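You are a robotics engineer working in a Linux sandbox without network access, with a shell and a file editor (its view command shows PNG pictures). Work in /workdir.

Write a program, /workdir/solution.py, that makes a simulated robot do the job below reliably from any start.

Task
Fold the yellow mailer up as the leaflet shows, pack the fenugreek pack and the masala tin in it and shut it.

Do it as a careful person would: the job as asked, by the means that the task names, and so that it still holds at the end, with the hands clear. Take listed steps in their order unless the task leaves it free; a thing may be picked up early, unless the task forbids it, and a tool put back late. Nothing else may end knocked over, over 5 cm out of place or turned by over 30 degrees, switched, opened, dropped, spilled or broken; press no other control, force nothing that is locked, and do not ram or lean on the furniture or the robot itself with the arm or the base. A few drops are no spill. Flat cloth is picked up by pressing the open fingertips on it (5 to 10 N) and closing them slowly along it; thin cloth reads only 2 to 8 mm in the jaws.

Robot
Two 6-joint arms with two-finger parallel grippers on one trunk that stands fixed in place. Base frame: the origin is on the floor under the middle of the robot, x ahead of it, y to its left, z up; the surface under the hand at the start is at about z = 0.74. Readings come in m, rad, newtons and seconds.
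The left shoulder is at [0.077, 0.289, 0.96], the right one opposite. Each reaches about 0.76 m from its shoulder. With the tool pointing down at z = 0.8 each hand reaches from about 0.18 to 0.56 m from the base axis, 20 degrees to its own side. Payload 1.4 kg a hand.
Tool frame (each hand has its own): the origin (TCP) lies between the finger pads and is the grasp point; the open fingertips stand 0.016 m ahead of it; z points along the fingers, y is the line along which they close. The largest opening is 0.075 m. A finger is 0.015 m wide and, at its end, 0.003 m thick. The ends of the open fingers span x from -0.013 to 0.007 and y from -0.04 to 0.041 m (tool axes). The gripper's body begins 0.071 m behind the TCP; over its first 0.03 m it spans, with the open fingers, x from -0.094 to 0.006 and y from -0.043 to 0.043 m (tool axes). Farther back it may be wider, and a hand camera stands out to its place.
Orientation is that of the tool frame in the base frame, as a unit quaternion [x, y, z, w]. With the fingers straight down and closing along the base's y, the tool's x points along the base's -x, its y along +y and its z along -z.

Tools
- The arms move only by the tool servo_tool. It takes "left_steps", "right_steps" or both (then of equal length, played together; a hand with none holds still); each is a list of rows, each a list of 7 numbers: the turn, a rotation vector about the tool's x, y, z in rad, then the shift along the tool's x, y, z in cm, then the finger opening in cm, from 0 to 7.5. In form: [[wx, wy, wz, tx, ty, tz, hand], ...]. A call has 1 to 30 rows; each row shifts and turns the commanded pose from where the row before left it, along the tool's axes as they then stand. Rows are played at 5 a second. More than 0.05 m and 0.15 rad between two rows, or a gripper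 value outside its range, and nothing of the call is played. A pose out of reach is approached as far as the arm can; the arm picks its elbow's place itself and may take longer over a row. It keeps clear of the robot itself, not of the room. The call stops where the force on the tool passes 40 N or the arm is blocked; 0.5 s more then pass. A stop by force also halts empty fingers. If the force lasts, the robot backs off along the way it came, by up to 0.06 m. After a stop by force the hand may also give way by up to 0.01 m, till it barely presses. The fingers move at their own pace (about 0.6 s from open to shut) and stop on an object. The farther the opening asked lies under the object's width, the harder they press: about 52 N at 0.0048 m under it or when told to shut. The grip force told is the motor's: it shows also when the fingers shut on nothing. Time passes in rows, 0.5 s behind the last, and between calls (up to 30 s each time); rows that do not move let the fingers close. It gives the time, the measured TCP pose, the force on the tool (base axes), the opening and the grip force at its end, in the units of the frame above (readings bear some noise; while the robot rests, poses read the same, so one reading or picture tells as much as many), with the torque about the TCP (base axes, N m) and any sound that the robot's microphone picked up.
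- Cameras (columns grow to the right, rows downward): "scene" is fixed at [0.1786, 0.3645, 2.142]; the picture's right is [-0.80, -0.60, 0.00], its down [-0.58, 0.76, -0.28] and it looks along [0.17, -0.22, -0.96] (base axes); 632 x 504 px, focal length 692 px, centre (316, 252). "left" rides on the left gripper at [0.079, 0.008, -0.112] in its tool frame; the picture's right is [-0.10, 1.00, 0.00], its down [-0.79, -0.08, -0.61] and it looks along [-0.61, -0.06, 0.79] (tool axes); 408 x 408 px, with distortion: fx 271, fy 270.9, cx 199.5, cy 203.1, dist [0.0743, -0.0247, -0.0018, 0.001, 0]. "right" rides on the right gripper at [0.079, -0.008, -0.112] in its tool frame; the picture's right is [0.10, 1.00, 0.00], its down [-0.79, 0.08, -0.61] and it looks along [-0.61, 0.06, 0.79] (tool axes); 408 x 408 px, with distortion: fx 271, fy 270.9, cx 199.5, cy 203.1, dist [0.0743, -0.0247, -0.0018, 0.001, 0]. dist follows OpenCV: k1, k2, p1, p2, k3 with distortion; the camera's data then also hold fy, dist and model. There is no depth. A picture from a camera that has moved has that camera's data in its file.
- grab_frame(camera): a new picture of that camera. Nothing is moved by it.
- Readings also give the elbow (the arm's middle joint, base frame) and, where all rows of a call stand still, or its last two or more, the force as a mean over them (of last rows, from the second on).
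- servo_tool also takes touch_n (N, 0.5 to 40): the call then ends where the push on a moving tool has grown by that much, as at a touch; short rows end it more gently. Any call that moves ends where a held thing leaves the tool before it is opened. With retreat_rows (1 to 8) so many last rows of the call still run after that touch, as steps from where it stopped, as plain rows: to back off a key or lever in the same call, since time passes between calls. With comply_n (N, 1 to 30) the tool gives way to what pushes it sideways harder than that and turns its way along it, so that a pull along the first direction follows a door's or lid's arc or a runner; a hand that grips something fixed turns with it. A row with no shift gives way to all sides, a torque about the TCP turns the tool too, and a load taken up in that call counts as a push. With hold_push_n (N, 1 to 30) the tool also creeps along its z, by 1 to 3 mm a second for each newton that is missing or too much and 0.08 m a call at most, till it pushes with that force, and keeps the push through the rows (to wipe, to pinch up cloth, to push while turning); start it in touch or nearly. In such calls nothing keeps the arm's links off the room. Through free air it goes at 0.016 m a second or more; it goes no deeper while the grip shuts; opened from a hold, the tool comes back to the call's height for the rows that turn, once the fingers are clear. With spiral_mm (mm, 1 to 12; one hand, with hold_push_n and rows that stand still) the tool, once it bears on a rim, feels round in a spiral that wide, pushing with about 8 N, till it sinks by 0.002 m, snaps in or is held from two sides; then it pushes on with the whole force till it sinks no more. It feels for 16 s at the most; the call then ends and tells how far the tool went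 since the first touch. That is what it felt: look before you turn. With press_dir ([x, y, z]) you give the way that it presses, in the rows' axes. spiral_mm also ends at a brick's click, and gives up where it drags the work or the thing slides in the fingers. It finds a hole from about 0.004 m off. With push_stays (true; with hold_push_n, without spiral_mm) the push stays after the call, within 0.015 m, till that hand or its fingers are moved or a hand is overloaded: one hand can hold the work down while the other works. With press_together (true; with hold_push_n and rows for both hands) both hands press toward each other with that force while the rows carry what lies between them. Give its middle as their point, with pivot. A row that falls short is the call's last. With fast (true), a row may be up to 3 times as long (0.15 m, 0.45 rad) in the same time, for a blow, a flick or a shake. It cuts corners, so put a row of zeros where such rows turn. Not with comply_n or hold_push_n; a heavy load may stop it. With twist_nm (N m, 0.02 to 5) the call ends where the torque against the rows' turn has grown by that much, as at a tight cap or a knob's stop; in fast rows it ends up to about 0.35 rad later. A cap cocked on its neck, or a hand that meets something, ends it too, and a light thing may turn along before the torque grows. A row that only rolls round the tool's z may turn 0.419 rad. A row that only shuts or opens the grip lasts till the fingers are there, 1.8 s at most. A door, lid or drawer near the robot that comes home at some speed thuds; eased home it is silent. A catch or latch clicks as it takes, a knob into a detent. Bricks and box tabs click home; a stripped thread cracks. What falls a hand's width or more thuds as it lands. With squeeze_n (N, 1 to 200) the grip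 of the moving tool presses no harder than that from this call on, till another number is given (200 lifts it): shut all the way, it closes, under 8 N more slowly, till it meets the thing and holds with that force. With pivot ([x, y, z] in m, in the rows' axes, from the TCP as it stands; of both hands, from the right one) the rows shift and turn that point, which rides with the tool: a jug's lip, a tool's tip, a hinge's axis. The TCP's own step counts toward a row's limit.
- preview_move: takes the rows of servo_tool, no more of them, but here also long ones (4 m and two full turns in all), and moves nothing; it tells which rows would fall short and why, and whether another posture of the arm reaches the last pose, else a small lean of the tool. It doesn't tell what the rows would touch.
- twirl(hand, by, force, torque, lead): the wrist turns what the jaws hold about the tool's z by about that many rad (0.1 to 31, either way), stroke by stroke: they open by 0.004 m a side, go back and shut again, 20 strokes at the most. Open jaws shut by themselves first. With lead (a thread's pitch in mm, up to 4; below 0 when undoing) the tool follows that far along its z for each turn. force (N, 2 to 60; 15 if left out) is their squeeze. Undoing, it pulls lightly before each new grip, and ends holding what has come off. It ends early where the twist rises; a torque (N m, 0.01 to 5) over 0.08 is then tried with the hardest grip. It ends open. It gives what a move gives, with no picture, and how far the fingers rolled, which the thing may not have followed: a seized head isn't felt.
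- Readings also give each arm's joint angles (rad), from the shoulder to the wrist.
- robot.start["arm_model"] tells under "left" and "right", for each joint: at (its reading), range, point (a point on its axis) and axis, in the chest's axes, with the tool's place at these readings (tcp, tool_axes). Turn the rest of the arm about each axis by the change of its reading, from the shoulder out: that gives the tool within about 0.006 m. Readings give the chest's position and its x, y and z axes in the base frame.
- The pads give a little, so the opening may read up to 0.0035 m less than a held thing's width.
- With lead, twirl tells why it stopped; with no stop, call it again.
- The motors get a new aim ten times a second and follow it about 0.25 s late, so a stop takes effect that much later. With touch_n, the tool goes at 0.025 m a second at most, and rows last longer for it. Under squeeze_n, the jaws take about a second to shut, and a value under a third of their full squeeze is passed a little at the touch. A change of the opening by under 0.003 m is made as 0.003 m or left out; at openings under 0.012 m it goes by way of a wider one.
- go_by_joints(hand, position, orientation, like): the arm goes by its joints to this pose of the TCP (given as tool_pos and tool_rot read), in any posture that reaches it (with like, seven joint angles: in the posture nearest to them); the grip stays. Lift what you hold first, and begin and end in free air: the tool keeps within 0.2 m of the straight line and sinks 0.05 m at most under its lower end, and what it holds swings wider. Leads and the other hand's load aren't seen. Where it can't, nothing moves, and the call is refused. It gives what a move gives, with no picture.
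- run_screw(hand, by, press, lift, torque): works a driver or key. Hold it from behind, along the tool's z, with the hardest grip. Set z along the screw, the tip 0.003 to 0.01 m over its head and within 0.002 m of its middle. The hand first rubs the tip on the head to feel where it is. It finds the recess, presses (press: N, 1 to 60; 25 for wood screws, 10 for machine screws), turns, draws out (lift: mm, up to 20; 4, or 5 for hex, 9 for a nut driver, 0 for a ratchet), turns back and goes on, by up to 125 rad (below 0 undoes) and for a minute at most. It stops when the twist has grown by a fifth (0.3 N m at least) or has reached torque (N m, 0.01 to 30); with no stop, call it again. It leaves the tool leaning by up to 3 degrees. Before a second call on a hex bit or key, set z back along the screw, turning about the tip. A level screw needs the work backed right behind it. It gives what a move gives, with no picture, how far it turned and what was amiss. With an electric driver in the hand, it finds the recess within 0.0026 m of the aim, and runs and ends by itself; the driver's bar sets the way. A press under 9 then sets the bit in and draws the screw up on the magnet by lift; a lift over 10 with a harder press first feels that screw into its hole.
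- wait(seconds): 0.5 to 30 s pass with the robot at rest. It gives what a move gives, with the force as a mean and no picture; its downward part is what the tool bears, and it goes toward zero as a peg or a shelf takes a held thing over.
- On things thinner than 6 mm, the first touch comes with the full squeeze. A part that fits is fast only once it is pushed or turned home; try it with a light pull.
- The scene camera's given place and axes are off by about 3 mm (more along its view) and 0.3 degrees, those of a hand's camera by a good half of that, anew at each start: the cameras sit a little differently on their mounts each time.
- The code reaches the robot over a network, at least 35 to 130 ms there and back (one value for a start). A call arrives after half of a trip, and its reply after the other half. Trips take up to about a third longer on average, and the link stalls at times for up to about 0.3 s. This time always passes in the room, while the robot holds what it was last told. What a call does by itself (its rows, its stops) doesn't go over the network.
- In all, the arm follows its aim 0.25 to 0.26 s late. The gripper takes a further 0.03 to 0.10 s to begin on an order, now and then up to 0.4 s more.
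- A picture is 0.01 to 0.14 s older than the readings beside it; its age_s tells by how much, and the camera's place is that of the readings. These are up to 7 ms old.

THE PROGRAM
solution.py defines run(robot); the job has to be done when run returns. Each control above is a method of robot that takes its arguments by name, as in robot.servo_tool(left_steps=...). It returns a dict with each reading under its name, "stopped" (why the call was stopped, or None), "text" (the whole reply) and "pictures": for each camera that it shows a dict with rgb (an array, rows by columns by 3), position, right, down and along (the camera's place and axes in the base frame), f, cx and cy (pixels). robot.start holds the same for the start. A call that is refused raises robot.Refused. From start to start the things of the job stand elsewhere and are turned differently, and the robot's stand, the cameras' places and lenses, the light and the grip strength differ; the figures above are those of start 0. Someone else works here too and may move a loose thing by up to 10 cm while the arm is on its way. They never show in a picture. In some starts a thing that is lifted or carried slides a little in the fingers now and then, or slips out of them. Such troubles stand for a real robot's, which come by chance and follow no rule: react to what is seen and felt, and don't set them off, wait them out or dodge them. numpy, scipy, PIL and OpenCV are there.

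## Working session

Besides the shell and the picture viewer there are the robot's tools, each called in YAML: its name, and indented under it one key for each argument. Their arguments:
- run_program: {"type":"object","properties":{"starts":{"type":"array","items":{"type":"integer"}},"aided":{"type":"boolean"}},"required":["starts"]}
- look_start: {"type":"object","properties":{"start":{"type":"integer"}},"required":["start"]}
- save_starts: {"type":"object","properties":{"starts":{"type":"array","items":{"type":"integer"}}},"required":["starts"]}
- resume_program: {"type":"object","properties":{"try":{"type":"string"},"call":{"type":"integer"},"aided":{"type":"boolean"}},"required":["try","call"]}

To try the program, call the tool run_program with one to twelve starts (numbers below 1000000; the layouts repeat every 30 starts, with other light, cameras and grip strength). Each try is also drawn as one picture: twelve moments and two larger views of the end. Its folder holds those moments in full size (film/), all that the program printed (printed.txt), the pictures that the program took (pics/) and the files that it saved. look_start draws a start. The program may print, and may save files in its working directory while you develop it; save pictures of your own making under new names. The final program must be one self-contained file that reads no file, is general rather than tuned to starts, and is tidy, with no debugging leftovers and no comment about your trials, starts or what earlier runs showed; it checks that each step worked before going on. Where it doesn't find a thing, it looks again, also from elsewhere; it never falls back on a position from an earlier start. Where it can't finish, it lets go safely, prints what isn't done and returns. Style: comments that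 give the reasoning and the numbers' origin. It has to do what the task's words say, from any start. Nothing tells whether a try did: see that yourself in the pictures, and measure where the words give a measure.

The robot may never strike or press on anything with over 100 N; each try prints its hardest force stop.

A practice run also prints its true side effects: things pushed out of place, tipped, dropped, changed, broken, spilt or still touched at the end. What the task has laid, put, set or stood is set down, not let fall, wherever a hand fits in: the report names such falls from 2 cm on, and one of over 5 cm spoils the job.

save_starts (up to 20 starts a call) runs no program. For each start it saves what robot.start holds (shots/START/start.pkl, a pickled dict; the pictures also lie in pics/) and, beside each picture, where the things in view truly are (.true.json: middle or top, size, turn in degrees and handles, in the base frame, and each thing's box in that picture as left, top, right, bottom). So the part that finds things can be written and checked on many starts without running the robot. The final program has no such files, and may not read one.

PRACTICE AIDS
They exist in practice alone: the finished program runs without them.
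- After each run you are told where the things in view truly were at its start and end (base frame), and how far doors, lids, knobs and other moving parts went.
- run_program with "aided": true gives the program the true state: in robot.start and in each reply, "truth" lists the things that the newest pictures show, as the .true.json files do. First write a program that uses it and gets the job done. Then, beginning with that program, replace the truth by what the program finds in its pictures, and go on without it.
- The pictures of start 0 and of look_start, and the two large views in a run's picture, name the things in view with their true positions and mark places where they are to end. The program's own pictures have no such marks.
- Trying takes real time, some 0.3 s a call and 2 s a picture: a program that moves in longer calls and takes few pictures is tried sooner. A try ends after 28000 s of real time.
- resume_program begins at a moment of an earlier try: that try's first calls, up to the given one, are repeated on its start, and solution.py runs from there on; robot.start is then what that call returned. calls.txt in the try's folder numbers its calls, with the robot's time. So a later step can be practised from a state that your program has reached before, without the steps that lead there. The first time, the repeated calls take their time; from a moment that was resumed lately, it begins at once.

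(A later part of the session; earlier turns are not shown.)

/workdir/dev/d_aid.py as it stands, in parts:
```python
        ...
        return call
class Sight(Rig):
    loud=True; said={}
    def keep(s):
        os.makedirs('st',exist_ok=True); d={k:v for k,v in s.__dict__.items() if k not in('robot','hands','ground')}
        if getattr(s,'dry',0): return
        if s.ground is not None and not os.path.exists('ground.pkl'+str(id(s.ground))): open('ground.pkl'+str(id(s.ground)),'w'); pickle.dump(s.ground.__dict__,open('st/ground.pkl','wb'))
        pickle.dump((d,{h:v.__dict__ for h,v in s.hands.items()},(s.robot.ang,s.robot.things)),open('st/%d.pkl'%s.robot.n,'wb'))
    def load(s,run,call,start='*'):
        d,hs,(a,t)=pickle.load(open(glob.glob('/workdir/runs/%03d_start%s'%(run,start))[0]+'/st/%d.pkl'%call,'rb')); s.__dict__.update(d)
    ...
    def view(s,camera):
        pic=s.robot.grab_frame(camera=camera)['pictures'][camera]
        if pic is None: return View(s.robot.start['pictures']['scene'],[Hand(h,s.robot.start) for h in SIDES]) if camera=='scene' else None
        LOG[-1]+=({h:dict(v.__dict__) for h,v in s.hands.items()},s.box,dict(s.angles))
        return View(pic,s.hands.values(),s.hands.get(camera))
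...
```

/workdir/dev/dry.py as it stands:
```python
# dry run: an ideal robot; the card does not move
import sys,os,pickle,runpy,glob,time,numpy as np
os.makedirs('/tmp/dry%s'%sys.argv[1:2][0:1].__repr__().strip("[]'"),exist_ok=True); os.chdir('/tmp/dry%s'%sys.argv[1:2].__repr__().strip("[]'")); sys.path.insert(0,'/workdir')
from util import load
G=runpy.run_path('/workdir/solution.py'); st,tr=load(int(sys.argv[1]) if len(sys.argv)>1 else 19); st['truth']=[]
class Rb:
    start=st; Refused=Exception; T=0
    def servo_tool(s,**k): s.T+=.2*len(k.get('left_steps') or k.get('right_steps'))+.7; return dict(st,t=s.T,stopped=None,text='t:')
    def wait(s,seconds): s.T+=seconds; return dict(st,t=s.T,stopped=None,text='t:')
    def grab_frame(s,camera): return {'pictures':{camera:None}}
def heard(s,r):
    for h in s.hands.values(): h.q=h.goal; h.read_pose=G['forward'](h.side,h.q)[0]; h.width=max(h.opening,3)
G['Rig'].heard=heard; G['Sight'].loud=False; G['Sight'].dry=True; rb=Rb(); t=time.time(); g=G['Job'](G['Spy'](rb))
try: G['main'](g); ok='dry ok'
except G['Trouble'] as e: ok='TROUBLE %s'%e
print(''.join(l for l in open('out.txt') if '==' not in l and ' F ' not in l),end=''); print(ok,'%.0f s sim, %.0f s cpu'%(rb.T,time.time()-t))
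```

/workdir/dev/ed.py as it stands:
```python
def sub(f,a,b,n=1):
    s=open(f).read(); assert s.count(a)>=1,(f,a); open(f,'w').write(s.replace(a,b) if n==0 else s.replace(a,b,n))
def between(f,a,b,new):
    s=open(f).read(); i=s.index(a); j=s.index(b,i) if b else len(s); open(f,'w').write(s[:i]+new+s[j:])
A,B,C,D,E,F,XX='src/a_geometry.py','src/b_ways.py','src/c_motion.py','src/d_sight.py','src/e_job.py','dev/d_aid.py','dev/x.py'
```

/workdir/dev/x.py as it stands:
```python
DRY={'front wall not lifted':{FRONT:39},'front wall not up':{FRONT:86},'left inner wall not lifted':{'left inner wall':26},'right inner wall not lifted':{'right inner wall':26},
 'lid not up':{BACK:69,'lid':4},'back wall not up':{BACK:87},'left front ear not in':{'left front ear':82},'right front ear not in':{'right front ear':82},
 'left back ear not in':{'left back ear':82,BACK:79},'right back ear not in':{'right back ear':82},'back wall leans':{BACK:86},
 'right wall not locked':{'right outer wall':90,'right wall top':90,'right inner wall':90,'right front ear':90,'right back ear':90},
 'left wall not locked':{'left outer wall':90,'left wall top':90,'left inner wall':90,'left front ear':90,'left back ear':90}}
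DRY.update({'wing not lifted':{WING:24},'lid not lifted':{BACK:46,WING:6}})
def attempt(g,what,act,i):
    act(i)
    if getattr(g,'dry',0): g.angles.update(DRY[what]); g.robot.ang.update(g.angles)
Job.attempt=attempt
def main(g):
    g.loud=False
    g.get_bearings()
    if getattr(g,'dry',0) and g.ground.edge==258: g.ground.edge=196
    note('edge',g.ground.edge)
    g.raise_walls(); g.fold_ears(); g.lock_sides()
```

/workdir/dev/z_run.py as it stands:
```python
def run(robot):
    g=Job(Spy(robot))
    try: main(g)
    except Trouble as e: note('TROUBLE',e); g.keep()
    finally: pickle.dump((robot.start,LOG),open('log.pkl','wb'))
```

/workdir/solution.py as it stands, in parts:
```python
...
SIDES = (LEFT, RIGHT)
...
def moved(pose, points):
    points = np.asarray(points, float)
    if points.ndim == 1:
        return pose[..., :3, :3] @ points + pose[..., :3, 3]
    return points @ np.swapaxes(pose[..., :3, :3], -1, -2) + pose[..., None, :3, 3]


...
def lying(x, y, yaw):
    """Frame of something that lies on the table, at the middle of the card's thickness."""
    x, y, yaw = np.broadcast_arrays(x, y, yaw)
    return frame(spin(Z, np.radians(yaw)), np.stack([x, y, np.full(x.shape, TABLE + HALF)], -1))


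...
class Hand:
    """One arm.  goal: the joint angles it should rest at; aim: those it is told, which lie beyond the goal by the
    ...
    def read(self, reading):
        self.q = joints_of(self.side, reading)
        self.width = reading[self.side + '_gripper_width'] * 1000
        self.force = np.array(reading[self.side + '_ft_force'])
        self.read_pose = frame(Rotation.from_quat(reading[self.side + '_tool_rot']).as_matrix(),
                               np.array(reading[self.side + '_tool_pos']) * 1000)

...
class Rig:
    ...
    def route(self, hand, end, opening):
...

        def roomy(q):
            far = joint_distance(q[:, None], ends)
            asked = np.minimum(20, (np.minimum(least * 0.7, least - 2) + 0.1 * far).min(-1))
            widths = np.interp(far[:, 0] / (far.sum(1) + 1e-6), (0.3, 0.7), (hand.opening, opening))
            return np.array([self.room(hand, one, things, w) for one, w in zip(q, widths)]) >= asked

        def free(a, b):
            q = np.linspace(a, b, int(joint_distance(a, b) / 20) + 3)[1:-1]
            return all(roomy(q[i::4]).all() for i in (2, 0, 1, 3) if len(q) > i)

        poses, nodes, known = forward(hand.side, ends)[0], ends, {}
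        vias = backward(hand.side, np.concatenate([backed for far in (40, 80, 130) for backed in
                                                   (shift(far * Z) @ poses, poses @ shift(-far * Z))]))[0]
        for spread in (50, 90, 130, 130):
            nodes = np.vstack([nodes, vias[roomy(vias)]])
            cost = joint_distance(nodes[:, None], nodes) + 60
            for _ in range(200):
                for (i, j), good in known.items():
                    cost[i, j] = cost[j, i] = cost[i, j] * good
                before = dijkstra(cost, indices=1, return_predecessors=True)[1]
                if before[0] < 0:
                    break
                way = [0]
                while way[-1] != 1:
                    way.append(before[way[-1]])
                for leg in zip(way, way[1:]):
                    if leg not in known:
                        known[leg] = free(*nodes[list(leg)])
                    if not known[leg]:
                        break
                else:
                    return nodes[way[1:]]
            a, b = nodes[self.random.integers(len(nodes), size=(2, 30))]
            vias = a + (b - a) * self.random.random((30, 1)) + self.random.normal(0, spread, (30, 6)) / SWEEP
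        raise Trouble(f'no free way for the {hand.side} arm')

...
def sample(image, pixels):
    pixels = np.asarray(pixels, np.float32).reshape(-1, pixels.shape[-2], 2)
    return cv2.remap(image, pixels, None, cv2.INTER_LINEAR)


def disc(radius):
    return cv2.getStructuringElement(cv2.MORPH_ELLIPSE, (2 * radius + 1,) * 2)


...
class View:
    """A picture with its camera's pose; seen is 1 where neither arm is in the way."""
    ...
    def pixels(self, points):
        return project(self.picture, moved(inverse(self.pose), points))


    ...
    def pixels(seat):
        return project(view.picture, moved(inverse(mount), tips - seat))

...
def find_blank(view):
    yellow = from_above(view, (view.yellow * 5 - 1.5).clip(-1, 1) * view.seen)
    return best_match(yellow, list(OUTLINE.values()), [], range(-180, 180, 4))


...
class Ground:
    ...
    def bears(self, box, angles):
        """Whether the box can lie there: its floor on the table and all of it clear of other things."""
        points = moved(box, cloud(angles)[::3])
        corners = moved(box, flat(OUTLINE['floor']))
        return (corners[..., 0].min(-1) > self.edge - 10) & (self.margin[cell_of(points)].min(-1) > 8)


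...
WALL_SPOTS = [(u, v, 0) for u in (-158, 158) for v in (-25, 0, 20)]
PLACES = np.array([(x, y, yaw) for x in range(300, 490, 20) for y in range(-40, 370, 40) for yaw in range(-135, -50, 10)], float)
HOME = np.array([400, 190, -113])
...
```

```bash
cd /workdir; python3 - <<'EOF'
exec(open('dev/ed.py').read())
sub(E,"for x in range(300, 490, 20) for y","for x in (*range(270, 320, 10), *range(320, 490, 20)) for y")
sub(D,".min(-1) > 8)",".min(-1) > 3)")
sub(C,"def roomy(q):","def roomy(q, wanted):")
sub(C,"asked = np.minimum(20, (np.minimum(least * 0.7, least - 2) + 0.1 * far).min(-1))","asked = np.minimum(wanted, (np.minimum(least * wanted / 28, least - 2) + wanted / 200 * far).min(-1))")
sub(C,"def free(a, b):","def free(a, b, wanted):")
sub(C,"roomy(q[i::4])","roomy(q[i::4], wanted)")
sub(C,"""        for spread in (50, 90, 130, 130):
            nodes = np.vstack([nodes, vias[roomy(vias)]])
""","""        for spread, wanted in ((50, 20), (90, 20), (50, 20), (130, 12), (90, 12), (90, 7), (90, 7)):
            nodes = np.vstack([nodes, vias[roomy(vias, wanted)]])
            known = {leg: good for leg, good in known.items() if good}
""")
sub(C,"free(*nodes[list(leg)])","free(*nodes[list(leg)], wanted)")
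sub(F,"return View(s.robot.start['pictures']['scene'],[Hand(h,s.robot.start) for h in SIDES]) if camera=='scene' else None","return dryview(s.robot.start) if camera=='scene' else None")
sub(F,"class Sight(Rig):","""def dryview(st):
    pic=dict(st['pictures']['scene']); v=View(pic,[Hand(h,st) for h in SIDES]); box=lying(*find_blank(v)[1])
    m=cv2.dilate((v.seen<.5).astype(np.uint8),disc(6))>0; ring=v.pixels(moved(box,np.array([(-200,180,0),(200,180,0),(-160,290,0),(160,290,0),(-210,110,0),(210,110,0.)])))
    pic['rgb']=pic['rgb'].copy(); pic['rgb'][m&(v.yellow<.4)]=np.median(sample(pic['rgb'],ring[None])[0],0)
    v=View(pic,[]); v.yellow=View(st['pictures']['scene'],[]).yellow; return v
class Sight(Rig):""")
sub(XX,"    if getattr(g,'dry',0) and g.ground.edge==258: g.ground.edge=196\n","    if getattr(g,'dry',0): g.box=lying(*find_blank(View(g.robot.start['pictures']['scene'],[Hand(h,g.robot.start) for h in SIDES]))[1])\n")
EOF
cat > dd.sh <<'EOF'
cd /workdir; cat src/a_*.py src/b_*.py src/c_*.py src/d_*.py dev/d_aid.py src/e_*.py dev/z_run.py dev/x.py > solution.py
export OMP_NUM_THREADS=1 OPENBLAS_NUM_THREADS=1
echo "$@" | tr ' ' '\n' | xargs -P2 -I{} sh -c 'python3 dev/dry.py {} > /tmp/dry_{}.txt 2>&1'
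for s in "$@"; do echo "#$s $(python3 dev/brief.py /tmp/dry_$s.txt)"; done
EOF
cat > dev/brief.py <<'EOF'
import sys,re
o=[]
for l in open(sys.argv[1]):
    l=l.strip()
    if l.startswith('--'): w=l.split()[1:]; o.append(''.join(x[0] for x in w[:-1] if x!='not').upper()+(w[-1] if w[-1]!='0' else ''))
    elif l.startswith('drag'): o.append('>'+','.join(re.findall(r'-?\d+',l.split('] [')[1])))
    elif l.startswith('plan'): o.append('(%s%s)'%(l.split()[2][0],l.split()[1][:-1]))
    elif l.startswith(('tilt','route','File','^','~')): pass
    else: o.append(l[:110]+';')
print(re.sub(r'( \S+ TROUBLE no way to get at it;){3,}',' NOWAY...',' '.join(o)).replace(' (','('))
EOF
time sh dd.sh 19 13 21 10 29 17
```

```text
#19 edge 156.39999999999998; LIWL(l2.0) RIWL(l1.9) WL >310,160,-105(l1.9) LL(r1.6) FWL >400,120,-115(r1.9) FWU(r1.6) LU >320,160,-125(r0.7) BWU(r0.6) LFEI >360,160,-115(l1.2) LBEI >360,120,-105(l0.2) RFEI >420,160,-105(r1.2) RBEI(r-0.0) BWL(r1.6) RWL >440,160,-95(r1.2) LWL(l1.2) dry ok 711 s sim, 49 s cpu;
#13 edge 164.0; LIWL(l1.6) RIWL(l1.6) WL(l1.9) LL >290,240,-105(r1.7) FWL >360,240,-125(l1.9) FWU >400,360,-135(l1.2) LU >310,240,-125(r0.7) BWU(r0.4) LFEI >380,200,-115(l1.1) LBEI >320,160,-105(l0.1) RFEI >420,240,-105(r1.2) RBEI(r-0.0) BWL(r1.5) RWL TROUBLE no way to get at it; LWL >420,240,-95(l1.2) RWL1 TROUBLE no way to get at it; TROUBLE right wall not locked 653 s sim, 50 s cpu;
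#21 edge 288.0; LIWL(l2.0) RIWL(l1.9) WL >380,280,-105(l1.8) LL >400,360,-135(r1.8) FWL(l2.0) FWU(l1.2) LU >400,240,-135(r0.4) BWU(r0.7) LFEI >400,200,-115(l1.1) TROUBLE no free way for the right arm; LBEI >400,160,-95(l0.0) LFEI1(l1.7) RFEI(r1.2) RBEI(r-0.1) BWL(r1.0) RWL(r0.8) LWL(l1.2) dry ok 667 s sim, 46 s cpu;
#10 edge 300.0; LIWL(l2.0) RIWL >440,200,-95(l2.0) WL >380,280,-105(l1.8) LL >400,280,-125(r1.8) FWL(l1.8) FWU >440,240,-115(r1.6) LU >400,160,-125(r0.5) BWU(r0.9) LFEI(l1.1) LBEI >380,160,-95(l0.0) RFEI(r1.1) RBEI(r-0.0) BWL(r1.1) RWL >380,200,-85(r1.2) LWL(l1.0) dry ok 692 s sim, 46 s cpu;
#29 edge 100.79999999999995; LIWL(l1.6) RIWL(l1.8) WL(l1.9) LL >320,200,-115(r1.7) FWL >360,240,-125(l1.9) FWU >400,240,-105(r1.5) LU >320,200,-125(r0.7) BWU(r0.6) LFEI >360,160,-115(l1.2) LBEI >360,120,-105(l0.2) RFEI >420,160,-105(r1.2) RBEI(r-0.3) BWL(r1.6) RWL TROUBLE no way to get at it; LWL(l1.2) RWL1 TROUBLE no way to get at it; TROUBLE right wall not locked 695 s sim, 50 s cpu;
#17 edge 92.0; NOWAY... FWL(l2.0) LIWL1 >440,200,-95 >440,200,-95(l2.0) RIWL1(l1.7) WL1 >420,280,-95(l1.0) LL >480,360,-135(r1.8) FWU(l1.2) LU >440,160,-55 >420,160,-65(l-1.7) BWU >420,200,-105(r0.7) LFEI(l0.8) LBEI >400,200,-85(l-0.1) RFEI >440,200,-85(r1.0) RBEI(r-0.0) BWL >420,200,-105(r1.5) RWL TROUBLE no way to get at it; LWL >440,200,-105(l1.2) RWL1 TROUBLE no way to get at it; TROUBLE right wall not locked 793 s sim, 52 s cpu;
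real	2m30.146s
user	4m52.330s
sys	0m2.626s
```

```bash
cd /workdir; ls; wc -l src/*.py dev/*.py; cat mk.sh dd.sh o.sh; nproc; free -g
```

```text
dd.sh
dev
mk.sh
o.sh
pics
runs
shots
solution.py
src
start0
util.py
v
   297 src/a_geometry.py
   296 src/b_ways.py
   240 src/c_motion.py
   338 src/d_sight.py
   346 src/e_job.py
    39 dev/base0.py
    10 dev/brief.py
    19 dev/cal.py
    96 dev/card.py
   101 dev/d_aid.py
    16 dev/dry.py
    26 dev/e1.py
     9 dev/e2.py
    20 dev/e3.py
     5 dev/ed.py
    43 dev/feas.py
    29 dev/fita.py
    30 dev/fitc.py
    24 dev/fitc2.py
    13 dev/fitc3.py
    14 dev/fitk.py
   140 dev/geo.py
    36 dev/kin0.py
    26 dev/lab.py
    14 dev/lay.py
    22 dev/maps.py
    19 dev/ov.py
    28 dev/prim.py
    67 dev/rig1.py
    93 dev/rig2.py
   110 dev/rig3.py
   159 dev/rig4.py
   170 dev/rig5.py
    23 dev/show.py
    14 dev/t.py
    11 dev/top.py
    59 dev/vis0.py
    16 dev/x.py
    18 dev/x_main.py
     5 dev/z_run.py
  3041 total
cd /workdir; cat src/a_*.py src/b_*.py src/c_*.py src/d_*.py dev/d_aid.py src/e_*.py dev/z_run.py dev/x.py > solution.py; python3 dev/dry.py "$@" 2>&1 | grep -v '^ *[~^]' | tail -n ${N:-14}
cd /workdir; cat src/a_*.py src/b_*.py src/c_*.py src/d_*.py dev/d_aid.py src/e_*.py dev/z_run.py dev/x.py > solution.py
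export OMP_NUM_THREADS=1 OPENBLAS_NUM_THREADS=1
echo "$@" | tr ' ' '\n' | xargs -P2 -I{} sh -c 'python3 dev/dry.py {} > /tmp/dry_{}.txt 2>&1'
for s in "$@"; do echo "#$s $(python3 dev/brief.py /tmp/dry_$s.txt)"; done
cat $(ls -d /workdir/runs/*|tail -1)/out.txt
2
               total        used        free      shared  buff/cache   available
Mem:               3           0           3           0           0           3
Swap:              0           0           0
```

```bash
cd /workdir; cat src/a_geometry.py
```

```text
import cv2
import numpy as np
from scipy.linalg import block_diag
from scipy.optimize import least_squares
from scipy.sparse.csgraph import dijkstra
from scipy.spatial import cKDTree
from scipy.spatial.transform import Rotation

LEFT, RIGHT = 'left', 'right'
SIDES = (LEFT, RIGHT)
X, Y, Z = np.eye(3)
TABLE = 740.0
HALF = 1.5


# ---------------------------------------------------------------- frames
def unit(v):
    v = np.asarray(v, float)
    return v / np.maximum(np.linalg.norm(v, axis=-1, keepdims=True), 1e-12)


def cos(degrees):
    return np.cos(np.radians(degrees))


def sin(degrees):
    return np.sin(np.radians(degrees))


def frame(axes=np.eye(3), origin=(0, 0, 0)):
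    axes, origin = np.asarray(axes, float), np.asarray(origin, float)
    pose = np.zeros(np.broadcast_shapes(axes.shape[:-2], origin.shape[:-1]) + (4, 4))
    pose[..., :3, :3], pose[..., :3, 3], pose[..., 3, 3] = axes, origin, 1
    return pose


def shift(by):
    return frame(origin=by)


def spin(axis, radians):
    """Rotation matrices about one unit axis."""
    k = np.cross(np.eye(3), axis)
    a = np.asarray(radians, float)[..., None, None]
    return np.eye(3) + np.sin(a) * k + (1 - np.cos(a)) * (k @ k)


def turn(axis, degrees, about=(0, 0, 0)):
    return shift(about) @ frame(spin(axis, np.radians(degrees))) @ shift(-np.asarray(about, float))


def from_rotvec(v):
    return spin(unit(v), np.linalg.norm(v))


def to_rotvec(axes):
    return Rotation.from_matrix(axes).as_rotvec()


def moved(pose, points):
    points = np.asarray(points, float)
    if points.ndim == 1:
        return pose[..., :3, :3] @ points + pose[..., :3, 3]
    return points @ np.swapaxes(pose[..., :3, :3], -1, -2) + pose[..., None, :3, 3]


def inverse(pose):
    back = np.swapaxes(pose[..., :3, :3], -1, -2)
    return frame(back, -(back @ pose[..., :3, 3:])[..., 0])


def lying(x, y, yaw):
    """Frame of something that lies on the table, at the middle of the card's thickness."""
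    x, y, yaw = np.broadcast_arrays(x, y, yaw)
    return frame(spin(Z, np.radians(yaw)), np.stack([x, y, np.full(x.shape, TABLE + HALF)], -1))


def place_of(pose):
    return np.array([pose[0, 3], pose[1, 3], np.degrees(np.arctan2(pose[1, 0], pose[0, 0]))])


# ---------------------------------------------------------------- the arms
ROOT = {LEFT: np.array([60., 300, 960]), RIGHT: np.array([60., -300, 960])}
LINKS = np.array([(20, 0, 0), (0, 0, 264), (-60, 0, 245), (0, 0, 74.)])
WRIST = np.array([-44, 0, -166.3])
MOTOR = np.array([-66., 0, 0])
LOW = np.array([-2.58, -1.536, 0.35, -1.536, -1.536, -2.06])
HIGH = np.array([2.58, 2.06, 3.054, 1.536, 1.536, 2.06])
STIFFNESS = np.array([80, 80, 80, 10, 10, 10.])


def joints_of(side, reading):
    q, sign = reading[side + '_joint angles'], 1 if side == RIGHT else -1
    return np.array([sign * q[0], q[1], q[3], q[4], sign * (q[5] - np.pi / 2), sign * q[6]])


def forward(side, q):
    """Tool pose and the five points shoulder, elbow, forearm's end, wrist, wrist motor."""
    heading = spin(Z, q[..., 0])
    points = [ROOT[side] + heading @ LINKS[0]]
    for i in (1, 2, 3):
        axes = heading @ spin(Y, q[..., 1:i + 1].sum(-1))
        points.append(points[-1] + axes @ LINKS[i])
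    points.append(points[-1] + axes @ MOTOR)
    axes = axes @ spin(X, q[..., 4]) @ spin(Z, q[..., 5])
    return frame(axes, points[3] - axes @ WRIST), np.stack(points, -2)


def backward(side, pose):
    """Joint angles for tool poses, and how far (rad) they stay inside the joints' ranges."""
    x, y, z = np.moveaxis(moved(pose, WRIST) - ROOT[side], -1, 0)
    heading = np.arctan2(y, x)
    m = spin(Z, -heading) @ pose[..., :3, :3]
    dip = np.arctan2(m[..., 0, 2], m[..., 2, 2]) % (2 * np.pi)
    out, up = np.hypot(x, y) - LINKS[0, 0] - LINKS[3, 2] * np.sin(dip), z - LINKS[3, 2] * np.cos(dip)
    upper, fore = np.linalg.norm(LINKS[1:3], axis=1)
    bend = np.arccos(np.clip((out ** 2 + up ** 2 - upper ** 2 - fore ** 2) / (2 * upper * fore), -1, 1))
    shoulder = np.arctan2(out, up) - np.arctan2(fore * np.sin(bend), upper + fore * np.cos(bend))
    elbow = bend - np.arctan2(LINKS[2, 0], LINKS[2, 2])
    q = np.stack([heading, shoulder, elbow, dip - shoulder - elbow, -np.arcsin(np.clip(m[..., 1, 2], -1, 1)),
                  np.arctan2(m[..., 1, 0], m[..., 1, 1])], -1)
    return q, np.minimum(q - LOW, HIGH - q).min(-1)


def hinges(side, q):
    """The joints' axes and a point on each."""
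    pose, at = forward(side, q)
    heading = spin(Z, q[..., 0])
    bend, swing = heading[..., 1], (heading @ spin(Y, q[..., 1:4].sum(-1)))[..., 0]
    return (np.stack([heading[..., 2], bend, bend, bend, swing, pose[..., :3, 2]], -2),
            np.concatenate([0 * at[..., :1, :] + ROOT[side], at[..., (0, 1, 2, 3, 3), :]], -2))


def levers(side, q, point):
    """Motion (m per rad) of a point of the tool for each joint."""
    axes, anchors = hinges(side, q)
    return np.cross(axes, moved(forward(side, q)[0], point)[..., None, :] - anchors) / 1000


def softness(side, q):
    """How far (degrees per N) the hand tips over when its fingertips press down."""
    pose, at = forward(side, q)
    arms = (moved(pose, TIP)[..., None, :] - at) @ spin(Z, q[..., 0])
    ahead = (arms[..., :3, 0] / STIFFNESS[1:4]).sum(-1)
    aside = arms[..., 3, 1] * np.cos(q[..., 1:4].sum(-1)) / STIFFNESS[4]
    return np.degrees(np.hypot(ahead, aside) / 1000)


# ---------------------------------------------------------------- the hand's shape
TIP = np.array([2., 0, 16])
FINGER = np.array([(-60, -80, 24), (-43, -46, 17), (-19, -30, 7.5), (4, -13, 3.5), (16, -2, 3.)])
FINGER_BACK = 7.0
LINK = 42
BLOCKS = np.array([[(-94, -45, -101), (8, 45, -60)], [(68, -24, -136), (100, 24, -104)],
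                   [(-14, -8, -130), (70, 8, -115)], [(-76, -32, -198), (-12, 32, -100)]], float)
BONES = np.array([np.interp(np.r_[0:1:6j, 1.2:2:6j, 2.33:4:6j], range(5), one) for one in np.eye(5)]).T


def lattice(low, high, step):
    axes = [np.linspace(a, b, int(np.ceil((b - a) / step)) + 1) for a, b in zip(low, high)]
    return np.stack(np.meshgrid(*axes), -1).reshape(-1, len(axes))


CORNERS = np.vstack([lattice(a, b, 999) for a, b in BLOCKS])
BULK = np.vstack([lattice(a, b, 34) for a, b in BLOCKS])


def finger_points(opening):
    return np.array([(x, s * (opening / 2 + y), z) for s in (1, -1) for z, edge, thick in FINGER
                     for x in (edge, FINGER_BACK) for y in (0, thick)])


HULL = np.vstack([CORNERS, finger_points(50)[1::2]])


def finger_gap(points, opening):
    """Distance of points (tool axes) from the fingers, never overrated."""
    x, y, z = np.moveaxis(points, -1, 0)
    out = abs(y) - opening / 2
    edge, thick = np.interp(z, FINGER[:, 0], FINGER[:, 1]), np.interp(z, FINGER[:, 0], FINGER[:, 2])
    return np.maximum.reduce([z - FINGER[-1, 0], FINGER[0, 0] - z, x - FINGER_BACK, 0.75 * (edge - x),
                              -out, out - thick])


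def body_gap(points):
    x, y, z = np.moveaxis(points, -1, 0)
    return np.minimum.reduce([np.maximum(np.maximum(abs(x - c[0]) - h[0], abs(y - c[1]) - h[1]), abs(z - c[2]) - h[2])
                              for c, h in zip(BLOCKS.mean(1), (BLOCKS[:, 1] - BLOCKS[:, 0]) / 2)])


def bones(points):
    """Points along upper arm (6), forearm (6), wrist (3) and wrist motor (3)."""
    return BONES @ points


GUARDED = np.vstack([CORNERS, finger_points(75).reshape(2, len(FINGER), 4, 3)[:, (0, -1), 1::2].reshape(-1, 3)])


def trunk_gap(pose):
    """Room between the hand and where it may not go: the robot's stand and the arms' feet, which the robot refuses
    to come within 22 mm of, and the room's side walls."""
    x, y, z = np.moveaxis(moved(pose, GUARDED), -1, 0)
    stand = np.linalg.norm(np.maximum([x - 146, abs(y) - 426, z - 851], 0), axis=0)
    foot = np.linalg.norm([x - 60, abs(y) - 300, np.maximum(z - 980, 0)], axis=0) - 51
    return np.minimum.reduce([stand - 22, foot - 22, x - 40, y + 570, 720 - y]).min(-1)


# ---------------------------------------------------------------- the blank
def mirrored(half):
    return half + [(-u, v) for u, v in half[::-1]]


def blank():
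    """name: (parent, point on the crease, direction away from the crease, outline)."""
    panels = {'floor': (None, None, None, mirrored([(103.2, -61.5), (103.2, 61.5)])),
              'front wall': ('floor', (0, -61.5), (0, -1), mirrored([(100, -61.5), (100, -124.5)])),
              'back wall': ('floor', (0, 61.5), (0, 1), mirrored([(100, 61.5), (100, 125)])),
              'lid': ('back wall', (0, 125), (0, 1), mirrored([(92, 125), (92, 243)])),
              'flap': ('lid', (0, 243), (0, 1), mirrored([(87, 243), (87, 280), (81, 294), (67, 300)]))}
    ear = [(100, 66), (153, 66), (157, 70), (157, 106), (133, 119), (100, 122)]
    for side, s in ((LEFT, -1), (RIGHT, 1)):
        for name, parent, outline in (
                ('front ear', 'front wall', [(u, -v) for u, v in ear]),
                ('back ear', 'back wall', ear),
                ('outer wall', 'floor', [(103.2, -61.5), (166.3, -61.5), (166.3, 61.5), (103.2, 61.5)]),
                ('wall top', side + ' outer wall', [(166.3, -58.5), (173, -58.5), (173, 58.5), (166.3, 58.5)]),
                ('inner wall', side + ' wall top', [(173, -58.5), (235, -56), (235, 56), (173, 58.5)]),
                ('wing', 'lid', [(92, 125), (110, 135), (130, 156), (146, 180), (146, 217), (92, 236)])):
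            panels[side + ' ' + name] = (parent, (s * outline[0][0], 0), (s, 0), [(s * u, v) for u, v in outline])
    return panels


def anticlockwise(outline):
    p = np.array(outline, float)
    q = np.roll(p, -1, 0)
    return p if (p[:, 0] * q[:, 1] - p[:, 1] * q[:, 0]).sum() > 0 else p[::-1]


PANELS = blank()
NAMES = list(PANELS)
INDEX = {name: i for i, name in enumerate(NAMES)}
OUTLINE = {name: anticlockwise(panel[3]) for name, panel in PANELS.items()}
OUTWARD = {name: unit(np.roll(p, -1, 0) - p)[:, ::-1] * (1, -1) for name, p in OUTLINE.items()}


def flat(p):
    p = np.asarray(p, float)
    return np.concatenate([p, np.zeros(p.shape[:-1] + (1,))], -1)


def crease(name):
    """A point on a panel's crease, the direction away from it and the axis it folds up about."""
    point, out = flat(PANELS[name][1]), flat(PANELS[name][2])
    return point, out, np.cross(out, Z)


def outside(name, p):
    """How far points of the flat blank lie outside a panel (below 0: inside)."""
    return (p[..., :2] @ OUTWARD[name].T - (OUTWARD[name] * OUTLINE[name]).sum(1)).max(-1)


def folded(angles):
    """Every panel's frame in the floor's."""
    poses = [np.eye(4)]
    for name in NAMES[1:]:
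        point, _, axis = crease(name)
        poses.append(poses[INDEX[PANELS[name][0]]] @ turn(axis, angles.get(name, 0), point))
    return np.array(poses)


def rim(outline, step):
    """Points along an outline and its outward normals there."""
    points, normals = [], []
    for a, b in zip(outline, np.roll(outline, -1, 0)):
        count = int(np.ceil(np.linalg.norm(b - a) / step))
        points += [a + (b - a) * (i + 0.5) / count for i in range(count)]
        normals += [unit(b - a)[::-1] * (1, -1)] * count
    return flat(points), flat(normals)


def dots(name):
    inner = lattice(OUTLINE[name].min(0), OUTLINE[name].max(0), 15)
    return np.vstack([flat(OUTLINE[name]), rim(OUTLINE[name], 8)[0], flat(inner[outside(name, inner) < -5])])


DOTS = np.vstack([dots(name) for name in NAMES])
DOT_PANEL = np.concatenate([np.full(len(dots(name)), i) for i, name in enumerate(NAMES)])


def carried(poses, panels, points):
    return (poses[panels, :3, :3] @ points[..., None])[..., 0] + poses[panels, :3, 3]


def cloud(angles):
    return carried(folded(angles), DOT_PANEL, DOTS)
```

```bash
cd /workdir; cat src/b_ways.py
```

```text
# ---------------------------------------------------------------- ways of using a hand on the box
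class Trouble(Exception):
    """A step went wrong in a way that looking again and retrying may mend."""


class Ways:
    """Alternatives for one hand.  Each is a few key poses in the floor's frame, one for each stage; a stage is
    (angles of the creases, jaw opening, panels that the fingers may touch)."""

    def __init__(self, options, stages, press=0):
        self.stages, self.press = stages, press
        poses = np.array([o[0] for o in options]).reshape(max(len(options), 1), -1, 4, 4)
        room = np.min(moved(poses, CORNERS)[..., 2], axis=(1, 2), initial=99) - 6
        clouds = [cloud(stage[0]) for stage in stages]
        for i, (points, (_, opening, touching)) in enumerate(zip(clouds, stages) if options else ()):
            live = np.flatnonzero(room > 1)
            raised = points[:, 2] > 2
            free = ~np.isin(DOT_PANEL[raised], [INDEX[name] for name in touching])
            for part in np.array_split(live, len(live) // 100 + 1):
                local = moved(inverse(poses[part, i % poses.shape[1]]), points[raised]).astype(np.float32)
                gap = np.minimum(body_gap(local).min(-1, initial=99) - 3,
                                 finger_gap(local[:, free], opening).min(-1, initial=99))
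                room[part] = np.minimum(room[part], gap - HALF)
        keep = np.flatnonzero(room[:len(options)] > 1)
        if not len(keep):
            raise Trouble('the card leaves no room for the hand')
        self.poses, self.room = poses[keep], room[keep]
        self.merit = np.minimum(self.room, 12) / 12 - np.array([options[i][1] for i in keep])
        self.details = [options[i][2] for i in keep]
        self.trees = [cKDTree(points) for points in (clouds if poses.shape[1] > 1 else [np.vstack(clouds)])]

    def reach(self, hand, box, spare, some=slice(None)):
        """Scores and joint angles of the ways with the box there, and which of them this arm can follow."""
        poses = box @ self.poses[some]
        q, margin = hand.roughly(poses)
        margin = np.minimum(margin, 0.08 + (trunk_gap(poses) - 5 - self.press / 2) / 120).min(-1, initial=9)
        score = self.merit[some] + np.minimum(margin, 0.35) / 0.35
        if self.press:
            score -= np.maximum(softness(hand.side, q[:, 0]) * self.press - 8, 0) / 10
        return score, q, np.flatnonzero((margin > spare) & (abs(np.diff(q, axis=1)).max((1, 2), initial=0) < 1.7))

    def hope(self, hand, box):
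        """A quick guess at the best score, from a sample of the ways."""
        score, _, good = self.reach(hand, box, 0.13, np.argsort(-self.merit)[::len(self.merit) // 100 + 1])
        return score[good].max(initial=-9)

    def ranked(self, hand, box, ground, spare, most=100):
        """(score, index, joints) of the ways that this arm can follow with its links clear of the card, best first."""
        side = hand.side
        score, q, good = self.reach(hand, box, spare)
        if self.press:
            tips = moved(box @ self.poses[good, 0], TIP + np.outer((-1, 1), Y) * self.stages[0][1] / 2)
            good = good[tips[..., 0].min(-1) > ground.edge + 12]
        good = good[np.argsort(-score[good])[:most]]
        aimed = forward(side, q[good] - levers(side, q[good], TIP)[..., 2] * self.press / STIFFNESS)[0]
        good = good[(ground.above(moved(box @ self.poses[good], HULL)).min((1, 2)) > 3) & (trunk_gap(aimed).min(-1) > 12)]
        links = moved(inverse(box), bones(forward(side, q[good])[1])[..., 8:, :])
        gap = np.min([tree.query(links[:, i], distance_upper_bound=LINK + 20)[0].min(-1)
                      for i, tree in enumerate(self.trees)], 0) - LINK
        score[good] -= np.maximum(20 - gap, 0) / 40
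        return [(score[i], i, q[i]) for i in sorted(good[gap > 0], key=lambda i: -score[i])]


def pointing(along, across, tip):
    """Tool pose with the fingers along one direction, closing along another, the fingertip at a point."""
    return frame(np.array([np.cross(across, along), across, along]).T, tip) @ shift(-TIP)


def upright(heading, aside, ahead, tip=(0, 0, 0)):
    """Fingers down with the camera toward heading, then the wrist leaned toward +v (ahead) and +u (aside)."""
    lean = spin(Y, np.radians(aside)) @ spin(X, np.radians(-ahead))
    return pointing(lean @ -Z, lean @ (sin(heading), -cos(heading), 0), tip)


LEANS = [(a, b) for a in (-45, -30, -15, 0, 15, 30, 45) for b in (-40, -25, -10, 5, 20) if np.hypot(a, b) < 53]


def blend(a, b, part):
    return {name: a.get(name, 0) * (1 - part) + b.get(name, 0) * part for name in {*a, *b}}


def between(path, part):
    """The creases' angles some part of the way along a list of states."""
    i = min(int(part * (len(path) - 1)), len(path) - 2)
    return blend(path[i], path[i + 1], part * (len(path) - 1) - i)


class Bite:
    """Open jaws across a crease that lies flat: the inner fingertip pins the card at the crease, the outer one
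    bears on the free edge, and tilting the hand about the inner one levers the panel up."""

    def __init__(self, name, along, camera, lean, width, risen):
        point, self.out, axis = crease(name)
        self.point, self.camera, self.lean = point + abs(axis) * along, axis * camera, lean
        self.edge = width * cos(risen)
        self.inset = np.clip(68 - self.edge, -3, 6 + risen / 3)
        self.opening = min(75, self.edge + self.inset + 7)
        self.inward = -np.sign(self.pose(0, 0)[:3, 1] @ self.out)

    def pose(self, tilt, height, opening=None, inset=None):
        up = Z * cos(tilt) - self.out * sin(tilt)
        along = -up * cos(self.lean) - self.camera * sin(self.lean)
        across = np.cross(along, self.camera * cos(self.lean) - up * sin(self.lean))
        inner = self.point - self.out * (self.inset if inset is None else inset) + Z * height
        return pointing(along, across, inner + across * np.sign(across @ self.out) * (opening or self.opening) / 2)


def bite_ways(name, angles, places, width, touching, tilt):
    risen, options = angles.get(name, 0), []
    for along in places:
        for camera in (1, -1):
            for lean in (-22, -11, 0, 12, 24, 34):
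                bite = Bite(name, along, camera, lean, width, risen)
                shut = bite.edge + bite.inset
                poses = [bite.pose(-2, 1), bite.pose(tilt / 2, 2, shut), bite.pose(tilt, 2, shut)]
                options.append((poses, abs(lean - 12) / 60, bite))
    return Ways(options, [(angles, bite.opening, touching)] + [({**angles, name: risen + more}, shut, touching)
                                                               for more in (tilt / 2, tilt)], 16)


def grasps(name, depth):
    """Tool poses on the flat blank that pinch a panel about depth deep, across any stretch of its free edge."""
    for angle in range(0, 360, 15):
        along = np.array([cos(angle), sin(angle), 0])
        for point, normal in zip(*rim(OUTLINE[name], 16)):
            tip = point + along * depth
            before = point - np.outer((3, 12, 25), along)
            if normal @ along < -0.7 and outside(name, tip) < -12 and \
                    all((outside(other, before) > 1).all() for other in NAMES):
                for across in (Z, -Z):
                    yield pointing(along, across, tip), 0.5 * (1 + normal @ along)


def pinch_ways(name, path, entry=None, also=(), extra=None):
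    """Pinch a panel and carry it through a list of states.  With entry, the open jaws come in as they would for that
    state, and shutting them bends the panel there from the first state."""
    i = INDEX[name]
    start = entry or path[0]
    parts = np.linspace(0, 1, 5)
    states = [between([start] + path[1:], part) for part in parts]
    frames = np.array([folded(state)[i] for state in states])
    first = folded(path[0])[i]
    options = []
    for grasp, cost in grasps(name, 22):
        near = frames[0] @ grasp
        near[:3, 3] += moved(first @ grasp, TIP - 10 * Z) - moved(near, TIP - 10 * Z)
        poses = [near @ shift(-40 * Z), near, *(frames @ grasp)]
        options.append((poses, cost + (extra(grasp) if extra else 0), grasp))
    return Ways(options, [(path[0], 44, also)] * 2 + [(state, 3, (name, *also)) for state in states])


def hold_ways(path, spots):
    """One shut hand presses the blank on the table, at one of these (u, v, cost)."""
    poses = [(upright(heading, *lean), np.hypot(*lean) / 150) for heading in range(0, 360, 30) for lean in LEANS]
    options = [([shift((u, v, HALF)) @ pose], cost + more, None)
               for u, v, cost in spots for pose, more in poses]
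    return Ways(options, [(between(path, part), 0, ()) for part in np.linspace(1, 0, 11)], 16)


def grip_ways(path):
    """One hand holds the box by its front wall, which it keeps upright."""
    first, *rest = [{**state, 'front wall': 90} for state in path]
    return pinch_ways('front wall', [path[0], *rest], first)


FINGER_EDGES = np.array([(x, y, z) for z in np.arange(16, -40, -2.)
                         for x in (np.interp(z, FINGER[:, 0], FINGER[:, 1]), FINGER_BACK)
                         for y in (0, np.interp(z, FINGER[:, 0], FINGER[:, 2]))])
SHUT_EDGES = np.vstack([FINGER_EDGES, FINGER_EDGES * (1, -1, 1)])


def behind(name, panel, spot, hand, edges=SHUT_EDGES):
    """The hand, turned as given, with its fingertip at a spot of a panel and then drawn back till it only just
    touches the panel's underside."""
    pose = shift(moved(panel, flat(spot))) @ hand
    local = moved(inverse(panel) @ pose, edges)
    depth = np.where(outside(name, local) < 0, local[..., 2], 0).max(-1) + HALF
    return shift(-depth[..., None] * panel[:3, 2]) @ pose


def pushing(name, path, spot, hand, sway, part):
    """Pose some part of the way through a push; the hand sways by (aside, ahead) degrees over the whole of it."""
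    first, later = np.array(spot[0]), np.array(spot[-1])
    hand = turn(Y, sway[0] * part) @ turn(X, -sway[1] * part) @ hand
    return behind(name, folded(between(path, part))[INDEX[name]], first + (later - first) * min(4 * part, 1), hand)


def push_ways(name, path, spots, touching=(), sways=((0, 0),), leans=LEANS):
    """Shut fingers push a panel through a list of states.  spots: (u, v) where they bear at first, and later."""
    parts = np.linspace(0, 1, 7)
    states = [between(path, part) for part in parts]
    panels = np.array([folded(state)[INDEX[name]] for state in states])
    hands = np.array([upright(heading, *lean) for heading in range(0, 360, 30) for lean in leans])
    options = []
    for spot in spots:
        for sway in sways:
            poses = np.stack([pushing(name, path, spot, hands, sway, part) for part in parts], 1)
            # Fingers that have to move along their own length towards the wrist would only slide off the edge.
            slip = -(poses[..., :3, 2] * panels[:, :3, 2]).sum(-1).min(1)
            # Where the shaft bears on the panel's edge instead of the tip on its face, the push has other levers.
            aloof = -moved(inverse(panels) @ poses, TIP)[:, :3, 2].min(1)
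            cost = (1 + poses[..., 2, 2].mean(1)) / 2 + np.maximum(slip - 0.3, 0) + np.maximum(aloof - 8, 0) / 12
            clear = shift(-10 * panels[0, :3, 2]) @ poses[:, :1]
            poses = np.concatenate([clear @ shift(-45 * Z), clear, poses], 1)
            good = (slip < 0.9) & (moved(poses, TIP)[..., 2].min(1) > 2)
            options += [(poses[i], cost[i] + np.hypot(*sway) / 300, (spot, hands[i], sway)) for i in np.flatnonzero(good)]
    return Ways(options, [(path[0], 0, ()), (path[0], 0, (name,))] + [(state, 0, (name, *touching)) for state in states])


class Roll:
    """The inner fingertip takes a side wall from the table up, over the top and down inside the box.  On the way
    the jaws open, so that the outer fingertip backs the outer wall, and at the end they squeeze the double wall."""
    # outer wall; both creases of the wall top together; the inner and the outer fingertip's distance along their
    # panels; how far the jaws have opened towards the outer wall
    KEYS = np.array([(0, 0, 50, 50, 0), (30, 55, 40, 36, 0.6), (60, 60, 38, 40, 1), (88, 64, 38, 48, 1),
                     (88, 92, 40, 44, 1), (88, 122, 42, 36, 1), (88, 152, 42, 27, 1), (90, 180, 42, 21, 1)], float)

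    def __init__(self, side, angles, along, heading, ahead):
        self.side, self.angles, self.along, self.heading, self.ahead = side, angles, along, heading, ahead
        self.sign = 1 if side == RIGHT else -1
        outer, top = angles.get(side + ' outer wall', 0), sum(angles.get(side + part, 0) for part in (' wall top', ' inner wall'))
        self.keys = self.KEYS[np.searchsorted(self.KEYS[1:3, 0], outer + 12):].copy()
        # The inner wall has to stay bent beyond its rest, or the fingertip has no hold on it.
        self.keys[:, 1] = np.maximum(self.keys[:, 1], top + 20)
        self.keys[0, :2] = outer, top

    def at(self, step):
        """Pose, opening and state at a key, or between two."""
        outer, top, reach, low, share = (np.interp(step, range(len(self.keys)), column) for column in self.keys.T)
        # The narrow wall top follows late: the inner wall's crease has been broken before and is the softer one.
        late = np.interp(top, (0, 62, 140, 180), (0, 11, 14, 90))
        wall, name = self.side + ' outer wall', self.side + ' inner wall'
        state = {**self.angles, wall: outer, self.side + ' wall top': late, name: top - late}
        panels, spot = folded(state), (self.sign * (173 + reach), self.along)
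        span = moved(panels[INDEX[wall]], (self.sign * (103.2 + low), self.along, -HALF)) \
            - moved(panels[INDEX[name]], (*spot, -HALF))
        lean = min(48, np.degrees(np.arctan2(-span[2], self.sign * span[0]))) if share else 48
        hand = upright(self.heading, self.sign * lean, self.ahead)
        opening = share * min(72, np.linalg.norm(span))
        inner = np.array([1, -np.sign(hand[0, 1] * self.sign), 1])
        gap = Y * inner * opening / 2
        return behind(name, panels[INDEX[name]], spot, hand @ shift(-gap), FINGER_EDGES * inner + gap), opening, state


def roll_ways(side, angles):
    options, touching = [], [side + part for part in (' inner wall', ' wall top', ' outer wall', ' front ear', ' back ear')]
    for along in (-24, -12, 0, 12, 24):
        for heading in (90, -90):
            for ahead in (-35, -25, -15, -5, 5):
                roll = Roll(side, angles, along, heading, ahead)
                keys = [roll.at(i) for i in range(len(roll.keys))]
                options.append(([keys[0][0] @ shift(-40 * Z)] + [key[0] for key in keys], abs(along) / 60 + abs(ahead) / 100, roll))
    return Ways(options, [(angles, keys[0][1], touching)] + [(state, opening, touching) for _, opening, state in keys])


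CORE = np.array([(-44, 0, -130), (-44, 0, -80), (-22, 0, -30), (0, 0, 0), (30, 0, -120), (85, 0, -120.)])
GIRTH = np.r_[[52] * 15, [41] * 3, 48, 57, 47, 22, 22, 22]
APART = GIRTH[:, None] + GIRTH
APART[-len(CORE):, -len(CORE):] = -99
SKIN = np.vstack([BULK, finger_points(0), finger_points(60)])


def arms_gap(side, q, other_q):
    """Room between two arms, for all their postures.  The girths include the margin that the robot keeps."""
    pose, points = forward(side, q)
    other_pose, other_points = forward(other(side), other_q)
    mine = np.concatenate([bones(points), moved(pose, CORE)], -2)
    links = np.linalg.norm(mine[..., None, :] - np.vstack([bones(other_points), moved(other_pose, CORE)]), axis=-1) - APART
    local = moved(inverse(pose), moved(other_pose, SKIN))
    return np.minimum(links.min((-1, -2)), np.minimum(body_gap(local), finger_gap(local, 0)).min(-1) - 10)


def other(side):
    return LEFT if side == RIGHT else RIGHT


def choose(hands, box, ground, work, hold=None, spare=0.08):
    """Best (score, side, way of working, way of holding) with the box there, or None."""
    best = None
    for side in SIDES:
        workers = work.ranked(hands[side], box, ground, spare)
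        holders = hold.ranked(hands[other(side)], box, ground, spare) if hold and workers else []
        for score, i, q in workers[:8]:
            j = None
            if hold:
                if not holders:
                    break
                held = np.array([h[2][-1] for h in holders[:100]])
                gaps = np.min([arms_gap(other(side), held, at) for at in q], 0)
                total = np.array([h[0] for h in holders[:100]]) + np.minimum(gaps, 40) / 40 - 99 * (gaps < 13)
                score, j = score + total.max() - 3, holders[total.argmax()][1]
            if score > -50 and (best is None or score > best[0]):
                best = (score, side, i, j)
    return best
```

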